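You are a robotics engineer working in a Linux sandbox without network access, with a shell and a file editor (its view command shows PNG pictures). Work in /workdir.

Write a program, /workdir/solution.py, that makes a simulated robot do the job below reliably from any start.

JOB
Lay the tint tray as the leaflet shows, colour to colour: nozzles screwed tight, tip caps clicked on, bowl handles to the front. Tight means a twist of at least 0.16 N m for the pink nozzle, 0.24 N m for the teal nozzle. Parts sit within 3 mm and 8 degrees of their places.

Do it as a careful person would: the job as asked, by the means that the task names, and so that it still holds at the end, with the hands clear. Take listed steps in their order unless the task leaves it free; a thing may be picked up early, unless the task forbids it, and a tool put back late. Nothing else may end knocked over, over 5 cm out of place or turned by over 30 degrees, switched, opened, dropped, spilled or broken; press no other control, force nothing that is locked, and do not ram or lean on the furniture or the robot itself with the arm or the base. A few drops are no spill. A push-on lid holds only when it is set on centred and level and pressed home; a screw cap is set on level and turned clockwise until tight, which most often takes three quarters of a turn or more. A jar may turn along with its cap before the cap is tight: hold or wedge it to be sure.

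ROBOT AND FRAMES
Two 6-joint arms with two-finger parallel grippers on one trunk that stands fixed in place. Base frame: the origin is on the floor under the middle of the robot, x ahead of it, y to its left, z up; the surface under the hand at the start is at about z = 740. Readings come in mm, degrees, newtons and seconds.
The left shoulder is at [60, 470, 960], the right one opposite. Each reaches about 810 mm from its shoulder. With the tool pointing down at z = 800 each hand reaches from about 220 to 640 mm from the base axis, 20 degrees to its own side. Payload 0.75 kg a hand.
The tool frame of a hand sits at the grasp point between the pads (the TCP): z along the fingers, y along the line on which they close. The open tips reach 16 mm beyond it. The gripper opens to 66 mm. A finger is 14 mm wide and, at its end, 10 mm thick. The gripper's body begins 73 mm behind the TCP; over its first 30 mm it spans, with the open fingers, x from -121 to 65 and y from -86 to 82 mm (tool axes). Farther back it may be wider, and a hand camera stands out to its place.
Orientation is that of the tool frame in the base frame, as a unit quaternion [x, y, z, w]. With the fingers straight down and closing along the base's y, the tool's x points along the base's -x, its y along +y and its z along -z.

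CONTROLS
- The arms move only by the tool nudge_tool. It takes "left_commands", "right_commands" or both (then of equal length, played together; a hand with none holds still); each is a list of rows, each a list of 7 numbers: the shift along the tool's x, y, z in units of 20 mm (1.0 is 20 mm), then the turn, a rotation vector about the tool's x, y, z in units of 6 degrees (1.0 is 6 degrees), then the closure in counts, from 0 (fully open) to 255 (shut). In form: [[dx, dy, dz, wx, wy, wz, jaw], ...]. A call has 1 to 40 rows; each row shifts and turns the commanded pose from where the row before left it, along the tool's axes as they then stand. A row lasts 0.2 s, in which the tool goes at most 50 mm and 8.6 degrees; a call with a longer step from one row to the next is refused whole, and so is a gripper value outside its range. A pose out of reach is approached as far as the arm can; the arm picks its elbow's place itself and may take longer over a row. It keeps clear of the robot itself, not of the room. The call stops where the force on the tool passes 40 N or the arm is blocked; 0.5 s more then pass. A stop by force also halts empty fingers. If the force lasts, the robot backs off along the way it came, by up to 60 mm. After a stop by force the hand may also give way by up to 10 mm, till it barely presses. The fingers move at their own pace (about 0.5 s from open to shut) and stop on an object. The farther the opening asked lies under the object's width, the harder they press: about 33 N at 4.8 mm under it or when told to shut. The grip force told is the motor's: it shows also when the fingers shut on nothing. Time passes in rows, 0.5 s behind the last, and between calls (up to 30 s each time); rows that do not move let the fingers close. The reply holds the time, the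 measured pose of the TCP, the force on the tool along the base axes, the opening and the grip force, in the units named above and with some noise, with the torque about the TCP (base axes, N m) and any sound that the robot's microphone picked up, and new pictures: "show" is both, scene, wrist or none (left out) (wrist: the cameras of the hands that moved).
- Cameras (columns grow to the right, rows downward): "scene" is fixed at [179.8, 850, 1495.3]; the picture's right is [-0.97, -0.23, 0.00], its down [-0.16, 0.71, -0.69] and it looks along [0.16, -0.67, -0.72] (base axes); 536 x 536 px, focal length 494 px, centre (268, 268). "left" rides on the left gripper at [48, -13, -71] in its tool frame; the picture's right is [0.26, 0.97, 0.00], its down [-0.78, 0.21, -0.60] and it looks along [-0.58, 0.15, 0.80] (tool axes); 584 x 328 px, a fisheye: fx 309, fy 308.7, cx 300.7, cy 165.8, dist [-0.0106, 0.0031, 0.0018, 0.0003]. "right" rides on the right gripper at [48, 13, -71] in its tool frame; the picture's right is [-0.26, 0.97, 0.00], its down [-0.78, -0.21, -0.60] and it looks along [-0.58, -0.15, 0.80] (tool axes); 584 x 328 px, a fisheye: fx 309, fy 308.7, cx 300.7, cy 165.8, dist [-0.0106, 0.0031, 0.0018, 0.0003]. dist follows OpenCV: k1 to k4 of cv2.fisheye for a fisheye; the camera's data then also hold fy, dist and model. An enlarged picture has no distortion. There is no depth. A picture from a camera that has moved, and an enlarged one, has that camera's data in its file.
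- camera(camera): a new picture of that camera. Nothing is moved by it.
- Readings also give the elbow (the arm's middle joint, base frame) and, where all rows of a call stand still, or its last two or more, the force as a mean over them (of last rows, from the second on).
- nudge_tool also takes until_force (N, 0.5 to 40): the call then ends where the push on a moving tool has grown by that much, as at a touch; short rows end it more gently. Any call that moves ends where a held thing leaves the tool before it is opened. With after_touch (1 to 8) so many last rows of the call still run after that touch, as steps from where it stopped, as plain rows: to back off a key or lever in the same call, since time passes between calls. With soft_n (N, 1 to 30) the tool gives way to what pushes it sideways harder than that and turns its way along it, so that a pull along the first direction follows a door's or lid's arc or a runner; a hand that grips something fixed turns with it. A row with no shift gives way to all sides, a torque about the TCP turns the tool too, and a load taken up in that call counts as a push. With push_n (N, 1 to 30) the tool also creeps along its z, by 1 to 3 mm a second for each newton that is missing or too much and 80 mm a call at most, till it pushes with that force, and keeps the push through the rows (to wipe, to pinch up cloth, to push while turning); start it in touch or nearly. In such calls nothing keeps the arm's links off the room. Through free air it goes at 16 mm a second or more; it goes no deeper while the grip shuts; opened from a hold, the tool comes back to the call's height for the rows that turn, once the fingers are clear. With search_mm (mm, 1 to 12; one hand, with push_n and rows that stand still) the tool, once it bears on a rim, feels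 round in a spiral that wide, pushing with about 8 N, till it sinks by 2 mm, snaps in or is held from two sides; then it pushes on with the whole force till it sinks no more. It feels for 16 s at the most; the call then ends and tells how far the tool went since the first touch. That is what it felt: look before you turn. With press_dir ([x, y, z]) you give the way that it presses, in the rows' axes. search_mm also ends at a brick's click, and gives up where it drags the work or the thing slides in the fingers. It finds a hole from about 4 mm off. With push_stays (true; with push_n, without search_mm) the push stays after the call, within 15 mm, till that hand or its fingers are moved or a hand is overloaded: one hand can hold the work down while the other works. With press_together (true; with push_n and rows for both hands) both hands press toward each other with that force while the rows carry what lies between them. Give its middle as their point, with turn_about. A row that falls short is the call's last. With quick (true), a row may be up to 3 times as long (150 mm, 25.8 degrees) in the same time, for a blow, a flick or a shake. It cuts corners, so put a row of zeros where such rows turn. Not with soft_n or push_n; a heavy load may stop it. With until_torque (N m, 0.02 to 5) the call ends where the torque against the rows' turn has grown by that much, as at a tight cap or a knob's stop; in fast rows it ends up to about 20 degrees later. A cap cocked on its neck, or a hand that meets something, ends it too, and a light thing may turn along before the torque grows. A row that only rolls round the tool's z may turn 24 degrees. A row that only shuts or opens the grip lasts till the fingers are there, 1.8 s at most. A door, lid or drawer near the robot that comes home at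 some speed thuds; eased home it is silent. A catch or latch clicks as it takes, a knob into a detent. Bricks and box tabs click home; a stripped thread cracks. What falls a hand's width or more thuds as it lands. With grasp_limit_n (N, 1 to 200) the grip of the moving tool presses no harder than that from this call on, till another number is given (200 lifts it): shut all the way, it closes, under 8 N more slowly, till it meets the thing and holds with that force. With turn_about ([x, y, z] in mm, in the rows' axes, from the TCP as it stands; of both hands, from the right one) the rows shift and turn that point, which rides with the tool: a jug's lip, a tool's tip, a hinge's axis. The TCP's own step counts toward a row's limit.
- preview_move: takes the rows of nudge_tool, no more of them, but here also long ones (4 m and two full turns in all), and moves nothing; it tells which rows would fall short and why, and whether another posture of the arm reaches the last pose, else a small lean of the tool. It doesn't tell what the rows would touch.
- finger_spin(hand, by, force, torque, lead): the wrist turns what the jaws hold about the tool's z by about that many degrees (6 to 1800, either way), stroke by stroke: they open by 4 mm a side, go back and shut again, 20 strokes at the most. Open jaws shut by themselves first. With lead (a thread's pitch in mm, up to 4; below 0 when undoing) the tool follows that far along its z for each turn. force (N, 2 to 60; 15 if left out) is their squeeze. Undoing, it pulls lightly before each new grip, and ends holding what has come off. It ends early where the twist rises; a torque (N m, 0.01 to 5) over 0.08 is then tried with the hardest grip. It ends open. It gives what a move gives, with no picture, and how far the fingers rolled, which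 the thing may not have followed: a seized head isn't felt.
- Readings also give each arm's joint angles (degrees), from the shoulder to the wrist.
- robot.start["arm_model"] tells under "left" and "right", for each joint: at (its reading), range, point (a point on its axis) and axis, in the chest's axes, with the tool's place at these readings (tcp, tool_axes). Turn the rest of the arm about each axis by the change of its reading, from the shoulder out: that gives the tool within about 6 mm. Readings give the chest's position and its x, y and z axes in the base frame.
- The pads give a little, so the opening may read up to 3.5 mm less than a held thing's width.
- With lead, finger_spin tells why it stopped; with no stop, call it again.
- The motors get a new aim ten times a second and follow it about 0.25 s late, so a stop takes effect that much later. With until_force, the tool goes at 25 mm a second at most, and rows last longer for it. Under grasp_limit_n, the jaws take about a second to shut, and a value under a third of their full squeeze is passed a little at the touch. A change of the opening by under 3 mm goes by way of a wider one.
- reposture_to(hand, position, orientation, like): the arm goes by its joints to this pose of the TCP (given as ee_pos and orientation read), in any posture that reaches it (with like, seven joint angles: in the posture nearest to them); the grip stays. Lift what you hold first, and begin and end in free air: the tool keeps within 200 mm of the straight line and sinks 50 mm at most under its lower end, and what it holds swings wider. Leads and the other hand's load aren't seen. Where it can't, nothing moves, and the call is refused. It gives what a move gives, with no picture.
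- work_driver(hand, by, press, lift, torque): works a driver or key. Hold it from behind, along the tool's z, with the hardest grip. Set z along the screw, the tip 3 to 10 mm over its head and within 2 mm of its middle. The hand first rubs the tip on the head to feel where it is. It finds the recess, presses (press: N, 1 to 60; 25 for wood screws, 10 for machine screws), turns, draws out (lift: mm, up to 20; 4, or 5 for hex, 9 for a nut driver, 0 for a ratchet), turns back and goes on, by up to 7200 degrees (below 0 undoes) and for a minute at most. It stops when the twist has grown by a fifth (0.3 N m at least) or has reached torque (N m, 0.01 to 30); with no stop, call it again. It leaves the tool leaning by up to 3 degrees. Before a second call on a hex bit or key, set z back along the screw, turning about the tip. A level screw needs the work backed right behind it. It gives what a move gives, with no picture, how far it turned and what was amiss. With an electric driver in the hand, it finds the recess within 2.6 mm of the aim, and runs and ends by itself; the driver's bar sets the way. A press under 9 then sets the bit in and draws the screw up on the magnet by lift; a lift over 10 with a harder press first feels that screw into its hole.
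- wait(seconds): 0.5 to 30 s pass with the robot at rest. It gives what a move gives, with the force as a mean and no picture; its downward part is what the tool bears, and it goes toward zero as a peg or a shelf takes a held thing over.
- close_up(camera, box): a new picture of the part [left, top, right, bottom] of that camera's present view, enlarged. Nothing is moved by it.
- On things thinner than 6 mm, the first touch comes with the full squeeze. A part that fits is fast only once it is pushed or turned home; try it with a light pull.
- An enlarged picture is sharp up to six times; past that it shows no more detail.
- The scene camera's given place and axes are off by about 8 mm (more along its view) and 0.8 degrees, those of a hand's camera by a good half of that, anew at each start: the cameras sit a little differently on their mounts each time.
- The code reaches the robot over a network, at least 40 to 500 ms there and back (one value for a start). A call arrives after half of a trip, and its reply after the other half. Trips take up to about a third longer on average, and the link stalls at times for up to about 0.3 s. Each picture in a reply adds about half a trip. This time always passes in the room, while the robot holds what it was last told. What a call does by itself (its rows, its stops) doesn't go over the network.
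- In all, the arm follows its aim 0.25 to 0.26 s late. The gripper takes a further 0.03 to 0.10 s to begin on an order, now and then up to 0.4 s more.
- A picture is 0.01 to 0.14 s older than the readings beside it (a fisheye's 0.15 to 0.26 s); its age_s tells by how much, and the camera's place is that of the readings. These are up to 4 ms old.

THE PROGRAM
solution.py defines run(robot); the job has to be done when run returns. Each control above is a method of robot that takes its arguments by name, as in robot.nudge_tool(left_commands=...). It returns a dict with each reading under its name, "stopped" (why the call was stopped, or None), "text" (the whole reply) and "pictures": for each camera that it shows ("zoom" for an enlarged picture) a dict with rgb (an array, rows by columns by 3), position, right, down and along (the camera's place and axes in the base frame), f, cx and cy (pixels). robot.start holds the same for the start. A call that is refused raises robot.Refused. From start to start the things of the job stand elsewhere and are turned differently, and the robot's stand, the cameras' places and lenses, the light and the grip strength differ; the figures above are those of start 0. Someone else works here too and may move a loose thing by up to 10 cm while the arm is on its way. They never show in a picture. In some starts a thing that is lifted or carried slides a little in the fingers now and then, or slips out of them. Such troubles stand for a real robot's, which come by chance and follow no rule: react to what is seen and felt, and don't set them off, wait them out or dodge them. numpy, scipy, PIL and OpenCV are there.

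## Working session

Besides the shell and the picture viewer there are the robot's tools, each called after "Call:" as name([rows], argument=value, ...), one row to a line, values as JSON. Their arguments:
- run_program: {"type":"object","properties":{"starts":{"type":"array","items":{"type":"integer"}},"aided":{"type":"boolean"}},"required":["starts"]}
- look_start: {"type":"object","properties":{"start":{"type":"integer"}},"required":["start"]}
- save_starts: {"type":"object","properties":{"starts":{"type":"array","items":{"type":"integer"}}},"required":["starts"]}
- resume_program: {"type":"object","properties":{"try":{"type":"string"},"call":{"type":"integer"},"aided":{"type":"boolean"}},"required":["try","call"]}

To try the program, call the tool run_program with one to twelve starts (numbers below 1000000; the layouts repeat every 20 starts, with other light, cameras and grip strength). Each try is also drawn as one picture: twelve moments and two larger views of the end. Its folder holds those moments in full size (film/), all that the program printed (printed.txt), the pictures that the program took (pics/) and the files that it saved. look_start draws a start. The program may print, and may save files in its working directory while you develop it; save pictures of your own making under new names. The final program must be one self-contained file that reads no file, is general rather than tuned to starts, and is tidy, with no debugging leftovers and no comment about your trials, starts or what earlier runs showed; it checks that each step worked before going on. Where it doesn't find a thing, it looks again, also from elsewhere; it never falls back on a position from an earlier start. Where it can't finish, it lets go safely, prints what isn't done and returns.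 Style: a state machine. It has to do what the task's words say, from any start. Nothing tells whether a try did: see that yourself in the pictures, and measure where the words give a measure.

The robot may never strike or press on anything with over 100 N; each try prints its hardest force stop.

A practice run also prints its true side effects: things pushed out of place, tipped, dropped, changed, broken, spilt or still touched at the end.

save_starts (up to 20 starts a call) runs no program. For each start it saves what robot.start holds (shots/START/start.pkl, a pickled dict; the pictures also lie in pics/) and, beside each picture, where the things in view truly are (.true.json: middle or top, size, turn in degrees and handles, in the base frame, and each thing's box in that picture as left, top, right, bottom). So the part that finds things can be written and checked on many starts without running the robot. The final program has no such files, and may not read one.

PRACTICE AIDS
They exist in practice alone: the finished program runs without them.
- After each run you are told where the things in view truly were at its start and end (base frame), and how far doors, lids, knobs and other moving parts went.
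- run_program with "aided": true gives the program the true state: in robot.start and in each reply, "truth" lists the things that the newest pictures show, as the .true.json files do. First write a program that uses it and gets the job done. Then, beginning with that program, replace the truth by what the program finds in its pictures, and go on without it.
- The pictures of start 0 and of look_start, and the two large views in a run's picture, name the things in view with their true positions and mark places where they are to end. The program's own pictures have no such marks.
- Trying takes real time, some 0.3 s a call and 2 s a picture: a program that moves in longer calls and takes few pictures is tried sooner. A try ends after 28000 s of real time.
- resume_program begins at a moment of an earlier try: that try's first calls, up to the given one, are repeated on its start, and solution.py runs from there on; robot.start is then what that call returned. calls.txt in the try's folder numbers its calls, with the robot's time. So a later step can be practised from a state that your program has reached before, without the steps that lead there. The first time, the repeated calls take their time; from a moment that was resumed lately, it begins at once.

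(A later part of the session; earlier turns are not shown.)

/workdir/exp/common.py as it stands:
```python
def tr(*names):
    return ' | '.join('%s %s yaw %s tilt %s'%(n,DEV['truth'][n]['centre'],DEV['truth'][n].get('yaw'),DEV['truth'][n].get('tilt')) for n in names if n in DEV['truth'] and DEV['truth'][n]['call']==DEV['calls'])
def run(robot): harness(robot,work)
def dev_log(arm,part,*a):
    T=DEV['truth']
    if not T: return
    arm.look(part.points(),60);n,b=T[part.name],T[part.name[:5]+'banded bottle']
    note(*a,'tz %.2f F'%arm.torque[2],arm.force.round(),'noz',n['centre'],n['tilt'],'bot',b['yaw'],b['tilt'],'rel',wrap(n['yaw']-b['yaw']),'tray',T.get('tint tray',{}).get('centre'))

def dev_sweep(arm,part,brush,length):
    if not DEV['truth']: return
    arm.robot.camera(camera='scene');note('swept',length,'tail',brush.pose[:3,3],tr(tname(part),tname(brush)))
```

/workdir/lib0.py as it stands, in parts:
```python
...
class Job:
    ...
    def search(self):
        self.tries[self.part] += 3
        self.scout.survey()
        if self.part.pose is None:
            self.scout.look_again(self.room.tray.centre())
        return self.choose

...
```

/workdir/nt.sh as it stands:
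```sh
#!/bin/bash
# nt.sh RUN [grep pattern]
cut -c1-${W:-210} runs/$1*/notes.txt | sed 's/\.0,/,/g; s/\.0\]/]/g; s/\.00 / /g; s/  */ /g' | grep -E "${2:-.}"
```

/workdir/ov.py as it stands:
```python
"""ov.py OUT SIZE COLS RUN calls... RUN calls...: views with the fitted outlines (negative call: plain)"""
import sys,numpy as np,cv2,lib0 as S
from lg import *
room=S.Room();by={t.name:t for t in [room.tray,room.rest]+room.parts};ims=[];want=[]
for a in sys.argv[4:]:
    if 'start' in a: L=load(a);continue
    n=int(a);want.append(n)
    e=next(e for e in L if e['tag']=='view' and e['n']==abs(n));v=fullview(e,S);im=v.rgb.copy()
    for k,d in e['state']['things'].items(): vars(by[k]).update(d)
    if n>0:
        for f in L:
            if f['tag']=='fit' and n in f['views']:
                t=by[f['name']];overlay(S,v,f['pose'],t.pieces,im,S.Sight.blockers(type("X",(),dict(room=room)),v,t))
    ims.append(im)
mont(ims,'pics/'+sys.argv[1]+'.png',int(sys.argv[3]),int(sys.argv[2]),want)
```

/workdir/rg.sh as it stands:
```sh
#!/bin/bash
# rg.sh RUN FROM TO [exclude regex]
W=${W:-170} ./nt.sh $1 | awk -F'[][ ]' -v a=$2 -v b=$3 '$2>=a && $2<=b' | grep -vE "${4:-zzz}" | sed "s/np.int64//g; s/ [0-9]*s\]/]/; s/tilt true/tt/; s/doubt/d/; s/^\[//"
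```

View /workdir/pics/t.png

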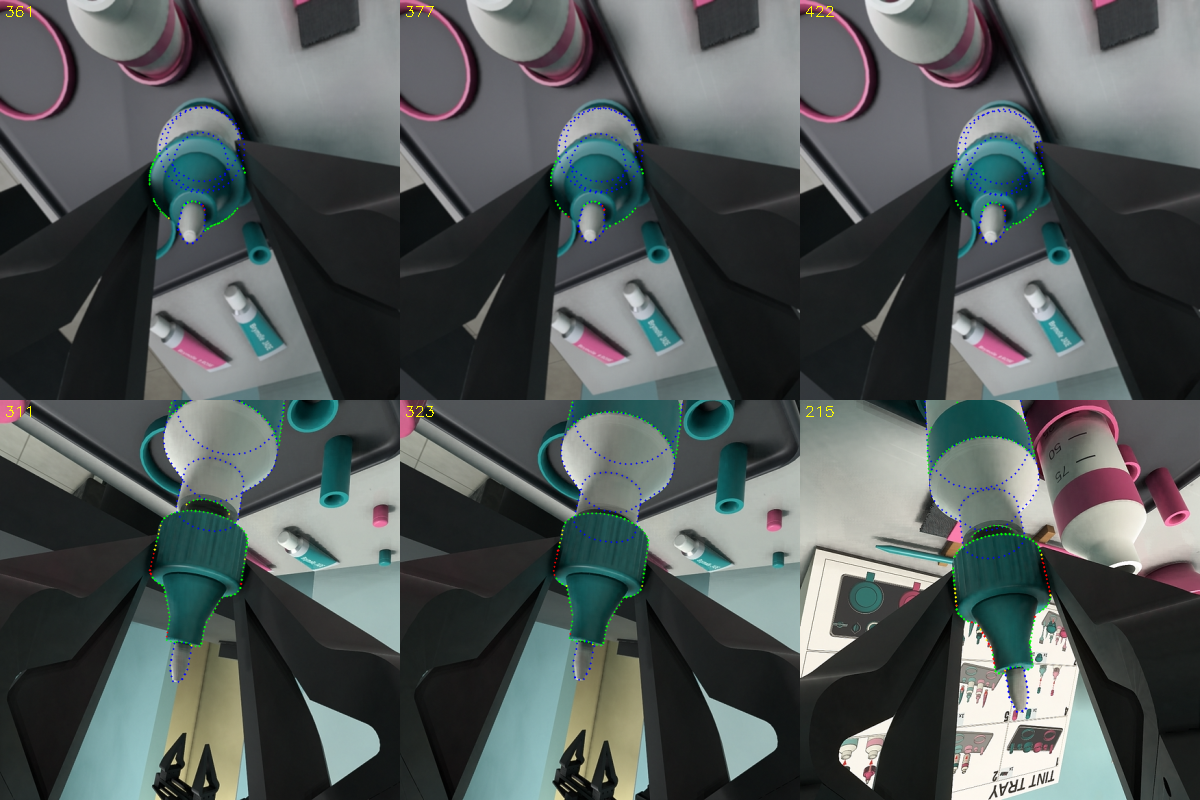

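```bash
cd /workdir; grep -l search_mm exp/* old/* src*/* 2>/dev/null; grep -h search_mm exp/* old/* 2>/dev/null | cut -c1-200 | head; grep -l -i "spiral\|felt round\|search" runs/*/notes.txt runs/*/printed.txt runs/*/calls.txt 2>/dev/null | head -20; python - <<'E'
import re,glob
for f in sorted(glob.glob('runs/03[2-6]*/notes.txt')):
    cur=None
    for l in open(f):
        if ' PLAN ' in l:
            if cur: print(cur,end=' || ')
            m=re.search(r"PLAN (\w)\w+ nozzle \[\('(\w)\w+', (\d+), .*'F'\)\]",l);cur=m and l.count("('")==1 and f[5:8]+'/'+f.split('start')[1][:-10]+' '+m[1]+m[2]+m[3]+':'
        elif cur and ' HOP ' in l:
            w=l.split();cur+=' (%s,%s)'%(w[3],w[4])*(float(w[-1])<9) or '.'
E
```

```text
runs/033_start0/notes.txt
runs/033_start8/notes.txt
runs/033_start9/notes.txt
runs/035_start40/notes.txt
runs/036_start44/notes.txt
runs/036_start55/notes.txt
runs/036_start60/notes.txt
runs/036_start72/notes.txt
033/0 pl0: (0,0) || 033/0 tl4:. (1,0) || 033/1 tr4: || 033/1 tr4: (0,0) || 033/5 pr4: (0,0) || 033/5 tr0: (0,0) || 033/6 tr0:.... (0,-1) || 033/6 pr3:. (1,0) || 033/8 pl4: (0,0) || 033/8 tl4:. (1,0) || 033/9 pl2: (0,0) || 033/9 tl4:. (1,0) || 035/40 pl0: (0,0) || 035/40 tl4: || 035/40 tl3:..... (2,0) || 035/43 tr0: (0,0) || 035/43 pr4: (0,0) || 035/49 pl0: (0,0) || 035/49 tr5:. (1,0) || 035/53 pr4: (0,0) || 035/53 tr4: (0,0) || 036/42 tr0:.......... (-1,-1) || 036/42 pr4: || 036/42 pr3:. (1,0) || 036/44 tl0: (0,0) || 036/44 pl0: || 036/44 pl7: (0,0) || 036/55 pl4:. (1,0) || 036/55 tr4: || 036/55 tl2:... (0,0) || 036/60 pl0: (0,0) || 036/60 tl4:.... (2,0) || 036/67 tr3:... (0,0) || 036/67 pr5: || 036/67 pl0:.. (-1,0) || 036/72 tr4: (0,0) || 036/72 pl1: || 036/72 pl14:. (1,0) || 
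```

```bash
cd /workdir; export OMP_NUM_THREADS=1 OPENBLAS_NUM_THREADS=1; ./rg.sh 036_start60 1082 1264 'weak|STATE|fit tray|pushed' | grep -E 'pink bowl|TROUBLE|HOP|gap' | cut -c1-170; python ov.py t 400 3 036_start60 1098 1137 1147 1203 1211 1226
```

```text
1082] DROPPED pink bowl [282.12 346.44 935. ] pink colour bowl [310, 335, 778] yaw -111.0 tilt 13
1082] TROUBLE dropped on purpose
1094] cand pink bowl [0.96 0.29] sup 0.12 [307.61 405.28 765.36] [0. 0. 1.]
1094] cand pink bowl [0.96] sup 0.43 [319.12 337.57 773.25] [-0. -0. 1.]
1094] cand pink bowl [0.95] sup 0.38 [305.34 332.19 772.8 ] [-0. -0. 1.]
1094] cand pink bowl [0.93 0.27 0.25] sup 0.02 [310.68 407.46 765.74] [0. 0. 1.]
1094] find pink bowl 0.84 0.71
1094] cand pink bowl [0.96 0.29] sup 0.12 [307.61 405.28 765.36] [0. 0. 1.]
1094] cand pink bowl [0.96] sup 0.43 [319.12 337.57 773.25] [-0. -0. 1.]
1094] cand pink bowl [0.95] sup 0.38 [305.34 332.19 772.8 ] [-0. -0. 1.]
1094] cand pink bowl [0.93 0.27 0.25] sup 0.02 [310.68 407.46 765.74] [0. 0. 1.]
1094] find pink bowl 0.74 0.71
1094] cand pink bowl [0.96 0.29] sup 0.12 [307.61 405.28 765.36] [0. 0. 1.]
1094] cand pink bowl [0.96] sup 0.43 [319.12 337.57 773.25] [-0. -0. 1.]
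1094] cand pink bowl [0.95] sup 0.38 [305.34 332.19 772.8 ] [-0. -0. 1.]
1094] cand pink bowl [0.93 0.27 0.25] sup 0.02 [310.68 407.46 765.74] [0. 0. 1.]
1094] find pink bowl 0.66 0.71
1094] PLAN pink bowl [('left', 1, (105), 4.9, array([147., 256., 0.])), ('left', 2, (90), 2.5, 'F')]
1096] fit pink bowl OK n [25] sup 0.45 moved [-2.24 1.05 -0.13] 0.9deg d 1.3 err [ 6.88 3.63 -4.88] tt 13 mine 0.1
1098] fit pink bowl DENIED n [30] sup 0.25 moved [-0.61 1.92 -0.14] 3.2deg d 0.9 err [ 6.88 3.63 -4.88] tt 13 mine 0.1
1098] TROUBLE the pink bowl is not where it was
1104] cand pink bowl [0.89 0.11] sup 0.05 [341.21 389.35 765.53] [0. 0. 1.]
1104] cand pink bowl [0.89 0.1 ] sup 0.04 [341.69 391.11 765.46] [-0. 0. 1.]
1104] find pink bowl 0.84 0.41
1104] cand pink bowl [0.89 0.11] sup 0.05 [341.21 389.35 765.53] [0. 0. 1.]
1104] cand pink bowl [0.89 0.1 ] sup 0.04 [341.69 391.11 765.46] [-0. 0. 1.]
1104] find pink bowl 0.74 0.41
1104] cand pink bowl [0.89 0.11] sup 0.05 [341.21 389.35 765.53] [0. 0. 1.]
1104] cand pink bowl [0.89 0.1 ] sup 0.04 [341.69 391.11 765.46] [-0. 0. 1.]
1104] find pink bowl 0.66 0.41
1104] seated? pink bowl 13 0.13
1104] cand pink bowl [0.96 0.31] sup 0.20 [343.45 380.24 767.53] [ 0.25 -0.07 0.97]
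1104] cand pink bowl [0.89 0.3 ] sup 0.20 [342.71 384.02 767.5 ] [ 0.23 -0.08 0.97]
1104] cand pink bowl [0.95 0.16] sup 0.11 [326.84 389.12 772.03] [0.25 0.05 0.97]
1104] cand pink bowl [0.97 0.18] sup 0.18 [325.54 388.03 769.23] [ 0.29 -0.07 0.96]
1104] cand pink bowl [0.96 0.25] sup 0.17 [334.72 370.77 769.23] [ 0.27 -0.04 0.96]
1104] find pink bowl 0.72 0.55
1127] find pink bowl 0.84 0.00
1127] find pink bowl 0.74 0.00
1127] find pink bowl 0.66 0.00
1127] find pink bowl 0.72 0.00
1133] cand pink bowl [0.92] sup 0.40 [318.18 349.55 772.92] [-0. -0. 1.]
1133] cand pink bowl [0.92] sup 0.36 [319.13 347.23 772.98] [ 0. -0. 1.]
1133] find pink bowl 0.84 0.68
1133] cand pink bowl [0.92] sup 0.40 [318.18 349.55 772.92] [-0. -0. 1.]
1133] cand pink bowl [0.92] sup 0.36 [319.13 347.23 772.98] [ 0. -0. 1.]
1133] find pink bowl 0.74 0.68
1133] cand pink bowl [0.92] sup 0.40 [318.18 349.55 772.92] [-0. -0. 1.]
1133] cand pink bowl [0.92] sup 0.36 [319.13 347.23 772.98] [ 0. -0. 1.]
1133] find pink bowl 0.66 0.68
1133] PLAN pink bowl [('left', 5, (45), 5, array([147., 256., -1.])), ('left', 2, (90), 2.5, 'F')]
1135] fit pink bowl OK n [30] sup 0.43 moved [-1.78 -3.56 0.13] 3.4deg d 1.3 err [ 6.4 10.99 -4.95] tt 13 mine 0.3
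1137] fit pink bowl DENIED n [8] sup 0.09 moved [ 1.95 -1.79 -0.21] 0.7deg d 1.1 err [ 6.4 10.99 -4.95] tt 13 mine 0.3
1137] TROUBLE the pink bowl is not where it was
1143] cand pink bowl [0.94 0.75] sup 0.37 [303.55 328.98 773.03] [-0. -0. 1.]
1143] cand pink bowl [0.94] sup 0.59 [319.95 335.5 772.96] [-0. 0. 1.]
1143] cand pink bowl [0.9 0.26 0.18] sup 0.04 [336.33 387.32 765.56] [-0. 0. 1.]
1143] cand pink bowl [0.9 0.22 0.14] sup 0.04 [339.86 389.5 765.48] [0. 0. 1.]
1143] find pink bowl 0.84 0.76
1143] cand pink bowl [0.94 0.75] sup 0.37 [303.55 328.98 773.03] [-0. -0. 1.]
1143] cand pink bowl [0.94] sup 0.59 [319.95 335.5 772.96] [-0. 0. 1.]
1143] cand pink bowl [0.9 0.26 0.18] sup 0.04 [336.33 387.32 765.56] [-0. 0. 1.]
1143] cand pink bowl [0.9 0.22 0.14] sup 0.04 [339.86 389.5 765.48] [0. 0. 1.]
1143] find pink bowl 0.74 0.76
1143] PLAN pink bowl [('left', 5, (105), 4.6, 'F')]
1147] TROUBLE the pink bowl is not where it was
1153] cand pink bowl [0.95] sup 0.34 [296.7 333.84 773.01] [ 0. -0. 1.]
1153] cand pink bowl [0.91 0.83] sup 0.16 [293.96 329.01 773.22] [-0. 0. 1.]
1153] cand pink bowl [0.88 0.24] sup 0.09 [340.05 385.72 765.77] [ 0. -0. 1.]
1153] cand pink bowl [0.88 0.19] sup 0.07 [344.46 389.96 765.66] [0. 0. 1.]
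1153] find pink bowl 0.84 0.69
1153] cand pink bowl [0.95] sup 0.34 [296.7 333.84 773.01] [ 0. -0. 1.]
1153] cand pink bowl [0.91 0.83] sup 0.16 [293.96 329.01 773.22] [-0. 0. 1.]
1153] cand pink bowl [0.88 0.24] sup 0.09 [340.05 385.72 765.77] [ 0. -0. 1.]
1153] cand pink bowl [0.88 0.19] sup 0.07 [344.46 389.96 765.66] [0. 0. 1.]
1153] find pink bowl 0.74 0.69
1153] cand pink bowl [0.95] sup 0.34 [296.7 333.84 773.01] [ 0. -0. 1.]
1153] cand pink bowl [0.91 0.83] sup 0.16 [293.96 329.01 773.22] [-0. 0. 1.]
1153] cand pink bowl [0.88 0.24] sup 0.09 [340.05 385.72 765.77] [ 0. -0. 1.]
1153] cand pink bowl [0.88 0.19] sup 0.07 [344.46 389.96 765.66] [0. 0. 1.]
1153] find pink bowl 0.66 0.69
1153] PLAN pink bowl [('left', 4, (75), 5.8, array([146., 257., -1.])), ('left', 2, (90), 2.5, 'F')]
1157] fit pink bowl OK n [30] sup 0.51 moved [1.55 4.77 0.05] 2.5deg d 1.3 err [-14.48 -1.22 -4.73] tt 13 mine 0.1
1161] fit pink bowl OK n [37] sup 0.47 moved [ 0.35 0.53 -0.1 ] 0.2deg d 1.2 err [-14.14 -0.69 -4.83] tt 13 mine 0.1
1164] gap 4.00
1171] fit pink bowl OK n [52] sup 0.88 moved [ 3.14 -1.42 4.11] 6.3deg d 3.4 err [-6.4 -4.63 5.86] tt 6 mine 5.2
1173] fit pink bowl OK n [77] sup 0.93 moved [-2.92 1.28 -7.22] 6.2deg d 0.9 err [-9.83 -3.48 -1.13] tt 6 mine 5.5
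1186] fit pink bowl OK n [81] sup 0.93 moved [-0.03 0.04 0.01] 0.1deg d 0.2 err [-10.27 -3.34 -0.96] tt 1 mine 1.1
1196] HOP 0 0 height 1.77
1203] fit pink bowl OK n [69] sup 0.90 moved [-0.2 0.39 0.84] 0.2deg d 0.7 err [-10.41 -3.92 -2.3 ] tt 0 mine 0.7
1203] placed pink bowl False 156.04
1203] PLAN pink bowl [('left', 2, (90), 2.6, 'F')]
1207] fit pink bowl OK n [73] sup 0.45 moved [-0.15 0.84 0.44] 0.2deg d 0.5 err [-10.56 -3.08 -1.85] tt 0 mine 0.8
1211] TROUBLE the pink bowl is not where it was
1222] fit pink bowl OK n [18 24 29] sup 0.56 moved [-0.29 0.35 0.09] 0.5deg d 1.6 err [-10.85 -2.73 -1.76] tt 0 mine 0.8
1222] PLAN pink bowl [('left', 7, (45), 3.2, 'F')]
1226] TROUBLE the pink bowl is not where it was
1232] fit pink bowl OK n [25 31 32] sup 0.62 moved [0.18 0.02 0.19] 0.1deg d 1.6 err [-10.67 -2.71 -1.57] tt 0 mine 0.9
1232] PLAN pink bowl [('left', 6, (60), 3.5, 'F')]
1236] fit pink bowl OK n [41] sup 0.45 moved [ 0.42 -1.52 -0.65] 0.3deg d 0.7 err [-10.25 -4.23 -2.22] tt 0 mine 0.6
1240] TROUBLE the pink bowl is not where it was
1252] fit pink bowl OK n [18 30 30] sup 0.75 moved [-0. 0.37 0.25] 0.8deg d 1.7 err [-10.25 -3.86 -1.97] tt 0 mine 0.6
1252] PLAN pink bowl [('left', 3, (105), 3.5, 'F')]
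1256] TROUBLE the pink bowl is not where it was
1264] fit pink bowl OK n [14 35 33] sup 0.64 moved [-0.21 -0.74 0.09] 2.3deg d 1.6 err [-10.46 -4.6 -1.89] tt 0 mine 0.7
```

View /workdir/pics/t.png

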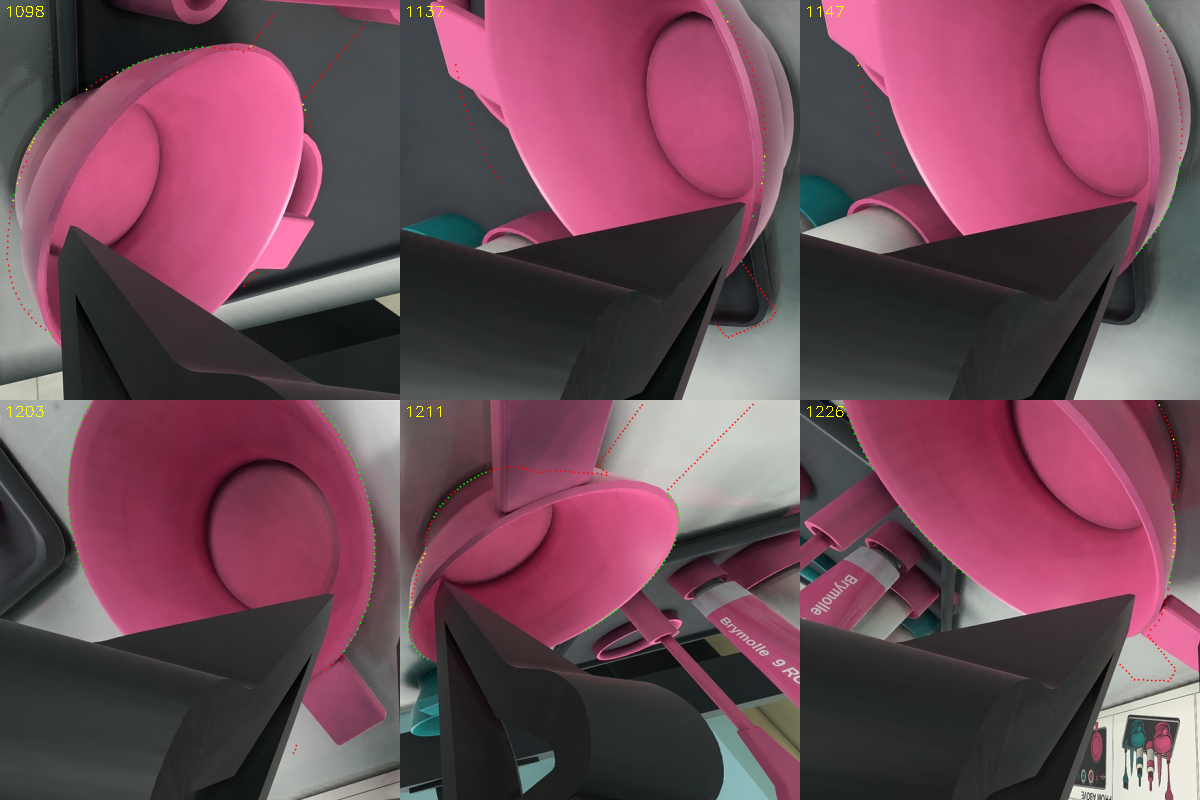

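```bash
cd /workdir; ls; wc -l src/*; ls runs | tail -20; cat bld.py
```

```text
an1.py
an2.py
bld.py
br.py
c1.py
c2.py
ck.py
dbg.py
dev.py
e1.py
e10a.py
e10b.py
e9a.py
e9b.py
e9c.py
e9d.py
e9e.py
e9f.py
ed.py
ex.py
exp
f1.py
f2.py
f3.py
f4.py
f5.py
fi.py
fi.sh
fit0.py
js.py
lay.py
lg.py
lib0.py
mk.sh
mont.py
names.py
nt.sh
o1.txt
o2.txt
obs1.pkl
old
ov.py
p1.py
p1a.txt
p1b.txt
p2.py
p3.py
p4.py
p5.py
p6.py
p7.py
p8.py
p9.py
pics
plot.py
q1.py
q2.py
r1.py
rg.sh
runs
sh1.py
shots
sim.py
solution.py
src
src_ctx8
src_ctx9
st.py
start0
tab.py
   164 src/a_geom.py
   288 src/b_view.py
   135 src/c_shapes.py
   113 src/d_parts.py
   165 src/e_room.py
   364 src/f_plan.py
   385 src/g_arm.py
   147 src/h_sight.py
   183 src/i_find.py
   268 src/j_skills.py
    91 src/k_scout.py
   202 src/l_job.py
  2505 total
033_start6
033_start8
033_start9
034_start30
034_start31
034_start32
034_start34
034_start38
035_start40
035_start43
035_start47
035_start49
035_start52
035_start53
036_start42
036_start44
036_start55
036_start60
036_start67
036_start72
"""bld.py EXP [RUN CALL]: builds solution.py from src + harness + exp, optionally with a checkpoint"""
import sys,glob,pickle,zlib,base64
src=''.join(open(f).read().rstrip('\n')+'\n\n\n' for f in sorted(glob.glob('/workdir/src/[a-z]_*.py')))
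open('/workdir/lib0.py','w').write(src)
if sys.argv[1]=='final': open('/workdir/solution.py','w').write(src.rstrip('\n')+'\n');sys.exit()
res=''
if len(sys.argv)>2:
    C=pickle.load(open(f'/workdir/runs/{sys.argv[2]}/checkpoints.pkl','rb'))
    if len(sys.argv)==3: [print(k,c['name']) for k,c in C.items()];sys.exit()
    res=base64.b64encode(zlib.compress(pickle.dumps(C[int(sys.argv[3])]))).decode()
out=src+open('/workdir/exp/harness.py').read()+'RESUME=%r\n'%res+open('/workdir/exp/common.py').read()+open(f'/workdir/exp/{sys.argv[1]}.py').read()
compile(out,'solution.py','exec');open('/workdir/solution.py','w').write(out)
```

```bash
cd /workdir; cat src/l_job*
```

```text
# ---------------------------------------------------------------- the job

PATIENCE = 12
SPIN_LIMIT = 5.5


class Job:
    """The state machine: each state is a method that returns the next one. Trouble leads to `recover`."""

    def __init__(self, robot):
        self.robot, self.room = robot, Room()
        self.room.arms = [Arm(robot, side, self.room) for side in ("left", "right")]
        self.sight = Sight(robot, self.room)
        self.hands = Hands(self.room, self.sight)
        self.scout = Scout(self.room, self.sight, self.hands)
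        self.part = self.leg = self.trouble_spot = None
        self.ready = self.reviewed = False
        self.unweighed = [part for part in self.room.parts if part.kind is BRUSH]
        self.borrowed = set()
        self.tries, self.troubles = collections.Counter(), collections.Counter()

    def run(self, state):
        while state:
            note('STATE', state.__name__, self.part and self.part.name)
            try:
                state = state()
            except (Trouble, self.robot.Refused) as trouble:
                note('TROUBLE', trouble)
                print("Trouble:", trouble)
                self.blame(trouble, state)
                state = self.recover if sum(self.troubles.values()) < 2 * PATIENCE else self.finish

    def blame(self, trouble, state):
        """Notes where the trouble was, and holds it against the grip that led to it."""
        self.troubles[self.part] += 1
        thing = trouble.thing if isinstance(trouble, Moved) else self.part
        if thing is not None and thing.pose is not None and state != self.recover:
            self.trouble_spot = thing.centre()
        if state in (self.pick, self.place, self.sweep) and not (isinstance(trouble, Moved) and self.troubles[self.part] < 2):
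            self.part.penalties[self.leg.arm, self.leg.grip] += 1.0
            self.part.balks += state == self.place

    def get_ready(self):
        room, scout = self.room, self.scout
        for arm in room.arms:
            arm.take_over()
            arm.sightings.clear()
        scout.find_tray()
        room.corner = room.tray.pose[:2, 3] - [170, 300]
        scout.calibrate(room.arms[0])
        scout.find_corner()
        scout.calibrate(room.arms[1])
        self.hands.park(room.arms[1])
        self.sight.place_scene_camera()
        scout.survey()
        self.ready = True
        return self.choose

    def choose(self):
        """Takes up the first part of the leaflet that is not done."""
        room = self.room
        checkpoint(self, 'choose')
        room.place_rest()
        open_parts = [part for part in room.parts if not part.done and self.tries[part] < PATIENCE]
        self.hands.wary = self.troubles[self.part] < 3
        for arm in room.arms:
            if arm.load:
                self.part = arm.load
                return self.plan
        for part in open_parts:
            if part.pose is None:
                self.part = part
                return self.search
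        if self.unweighed:
            self.part = self.unweighed[0]
            return self.plan
        for kind in LEAFLET:
            parts = [part for part in open_parts if part.kind is kind and (room.base_of(part).done or room.base_of(part) is room.tray)]
            if parts:
                self.part = self.part if self.part in parts else best_first(room, parts)
                return self.screw if kind is NOZZLE and self.part.seated else self.plan
        return self.finish if self.reviewed else self.review

    def search(self):
        self.tries[self.part] += 3
        self.scout.survey()
        if self.part.pose is None:
            self.scout.look_again(self.room.tray.centre())
        return self.choose

    def plan(self):
        """Settles on the next carrying of the part."""
        room, part = self.room, self.part
        way, held = [], part.grip is not None
        early = part in self.unweighed or part in self.borrowed and held
        if early:
            way = plan_ahead(room, part) if part.pose is not None and self.tries[part] < PATIENCE / 2 else []
            if not way and not held:
                self.unweighed.remove(part)
                return self.choose
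        elif self.tries[part] < PATIENCE:
            way = Planner(room, part).way_to_place()
            if not way and not held and not part.seated and part.kind in ROUND and part.pose[2, 2] > 0.9:
                return self.fetch
            if self.borrowed and not held:
                self.unweighed, self.borrowed = list(self.borrowed), set()
                return self.choose
        if held and not way:
            way = Planner(room, part, due=not early).way_down()
        self.take_on(way, 0.5 if early else 1.0)
        return self.place if held else self.pick

    def take_on(self, way, effort):
        self.tries[self.part] += effort if way else PATIENCE / 2
        note('PLAN', self.part.name, [(l.arm.side, (self.part.kind.grips + BRUSH.grips * bool(way[-1].end.swing) + [l.grip]).index(l.grip), l.angle, round(float(l.cost), 1), 'F' if l.end.final else l.end.local[:3, 3].round()) for l in way])
        if not way:
            raise Trouble("there is no way to carry the %s" % self.part.name)
        self.leg = way[0]

    def fetch(self):
        """Borrows a brush to sweep the part, which no hand can take, nearer."""
        brush, way = plan_sweep(self.room, self.part)
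        self.take_on(way, 1.0)
        self.part = brush
        self.borrowed.add(brush)
        return self.pick

    def pick(self):
        self.hands.pick(self.part, self.leg)
        return self.sweep if self.leg.end.swing else self.place

    def sweep(self):
        self.hands.sweep(self.part, self.leg)
        return self.choose

    def place(self):
        self.hands.place(self.part, self.leg)
        self.judge([self.part])
        note('placed', self.part.name, self.part.done, self.room.spin_error(self.part))
        return self.choose

    def screw(self):
        self.tries[self.part] += 2
        self.hands.screw(self.part)
        self.judge([self.part])
        return self.choose

    def recover(self):
        """Gets the hands out of what went wrong, and looks at the place anew."""
        room = self.room
        for arm in room.arms:
            if arm.holds() and not arm.load.fast:
                self.hands.lift_out(arm)
            elif arm.leaving_gap is not None:
                if arm.load:
                    room.forget(arm.load)
                    arm.load = None
                self.hands.withdraw(arm)
        if not self.ready:
            return self.get_ready
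        if self.trouble_spot is not None:
            spot, self.trouble_spot = self.trouble_spot, None
            self.scout.look_again(spot)
        self.judge(room.parts)
        return self.choose

    def judge(self, parts):
        """Tells whether these parts are done: nozzles and caps by how they felt, the others by their poses."""
        for part in parts:
            there = part.seated and norm(part.pose[:3, 3] - self.room.seat_of(part)[:3, 3]) < 6.0
            if part.kind in (NOZZLE, CAP):
                part.done = part.seated and part.fast
            else:
                part.done = there and abs(self.room.spin_error(part)) < SPIN_LIMIT + 1.5 * part.done

    def review(self):
        """Looks at the whole tray once more."""
        before = [part.done for part in self.room.parts]
        self.scout.look_again(self.room.tray.centre())
        self.judge(self.room.parts)
        note('review', [(part.name, round(self.room.spin_error(part), 1)) for part in self.room.parts if part.seated and part.kind not in ROUND])
        self.reviewed = before == [part.done for part in self.room.parts]
        return self.choose

    def put_by(self, arm):
        """Sets down, wherever there is room, a part that can't be brought to its place."""
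        if arm.holds() and not arm.load.fast:
            for leg in Planner(self.room, arm.load).way_down()[:1]:
                self.hands.place(arm.load, leg)

    def finish(self):
        for arm in sorted(self.room.arms, key=lambda arm: arm.load is None):
            for action in (self.put_by, self.hands.give_up, self.hands.park):
                with contextlib.suppress(Trouble, self.robot.Refused):
                    action(arm)
        left = [part.name for part in self.room.parts if not part.done]
        print("Not done: " + ", ".join(left) if left else "The tray is laid.")


def run(robot):
    job = Job(robot)
    job.run(job.get_ready)
```

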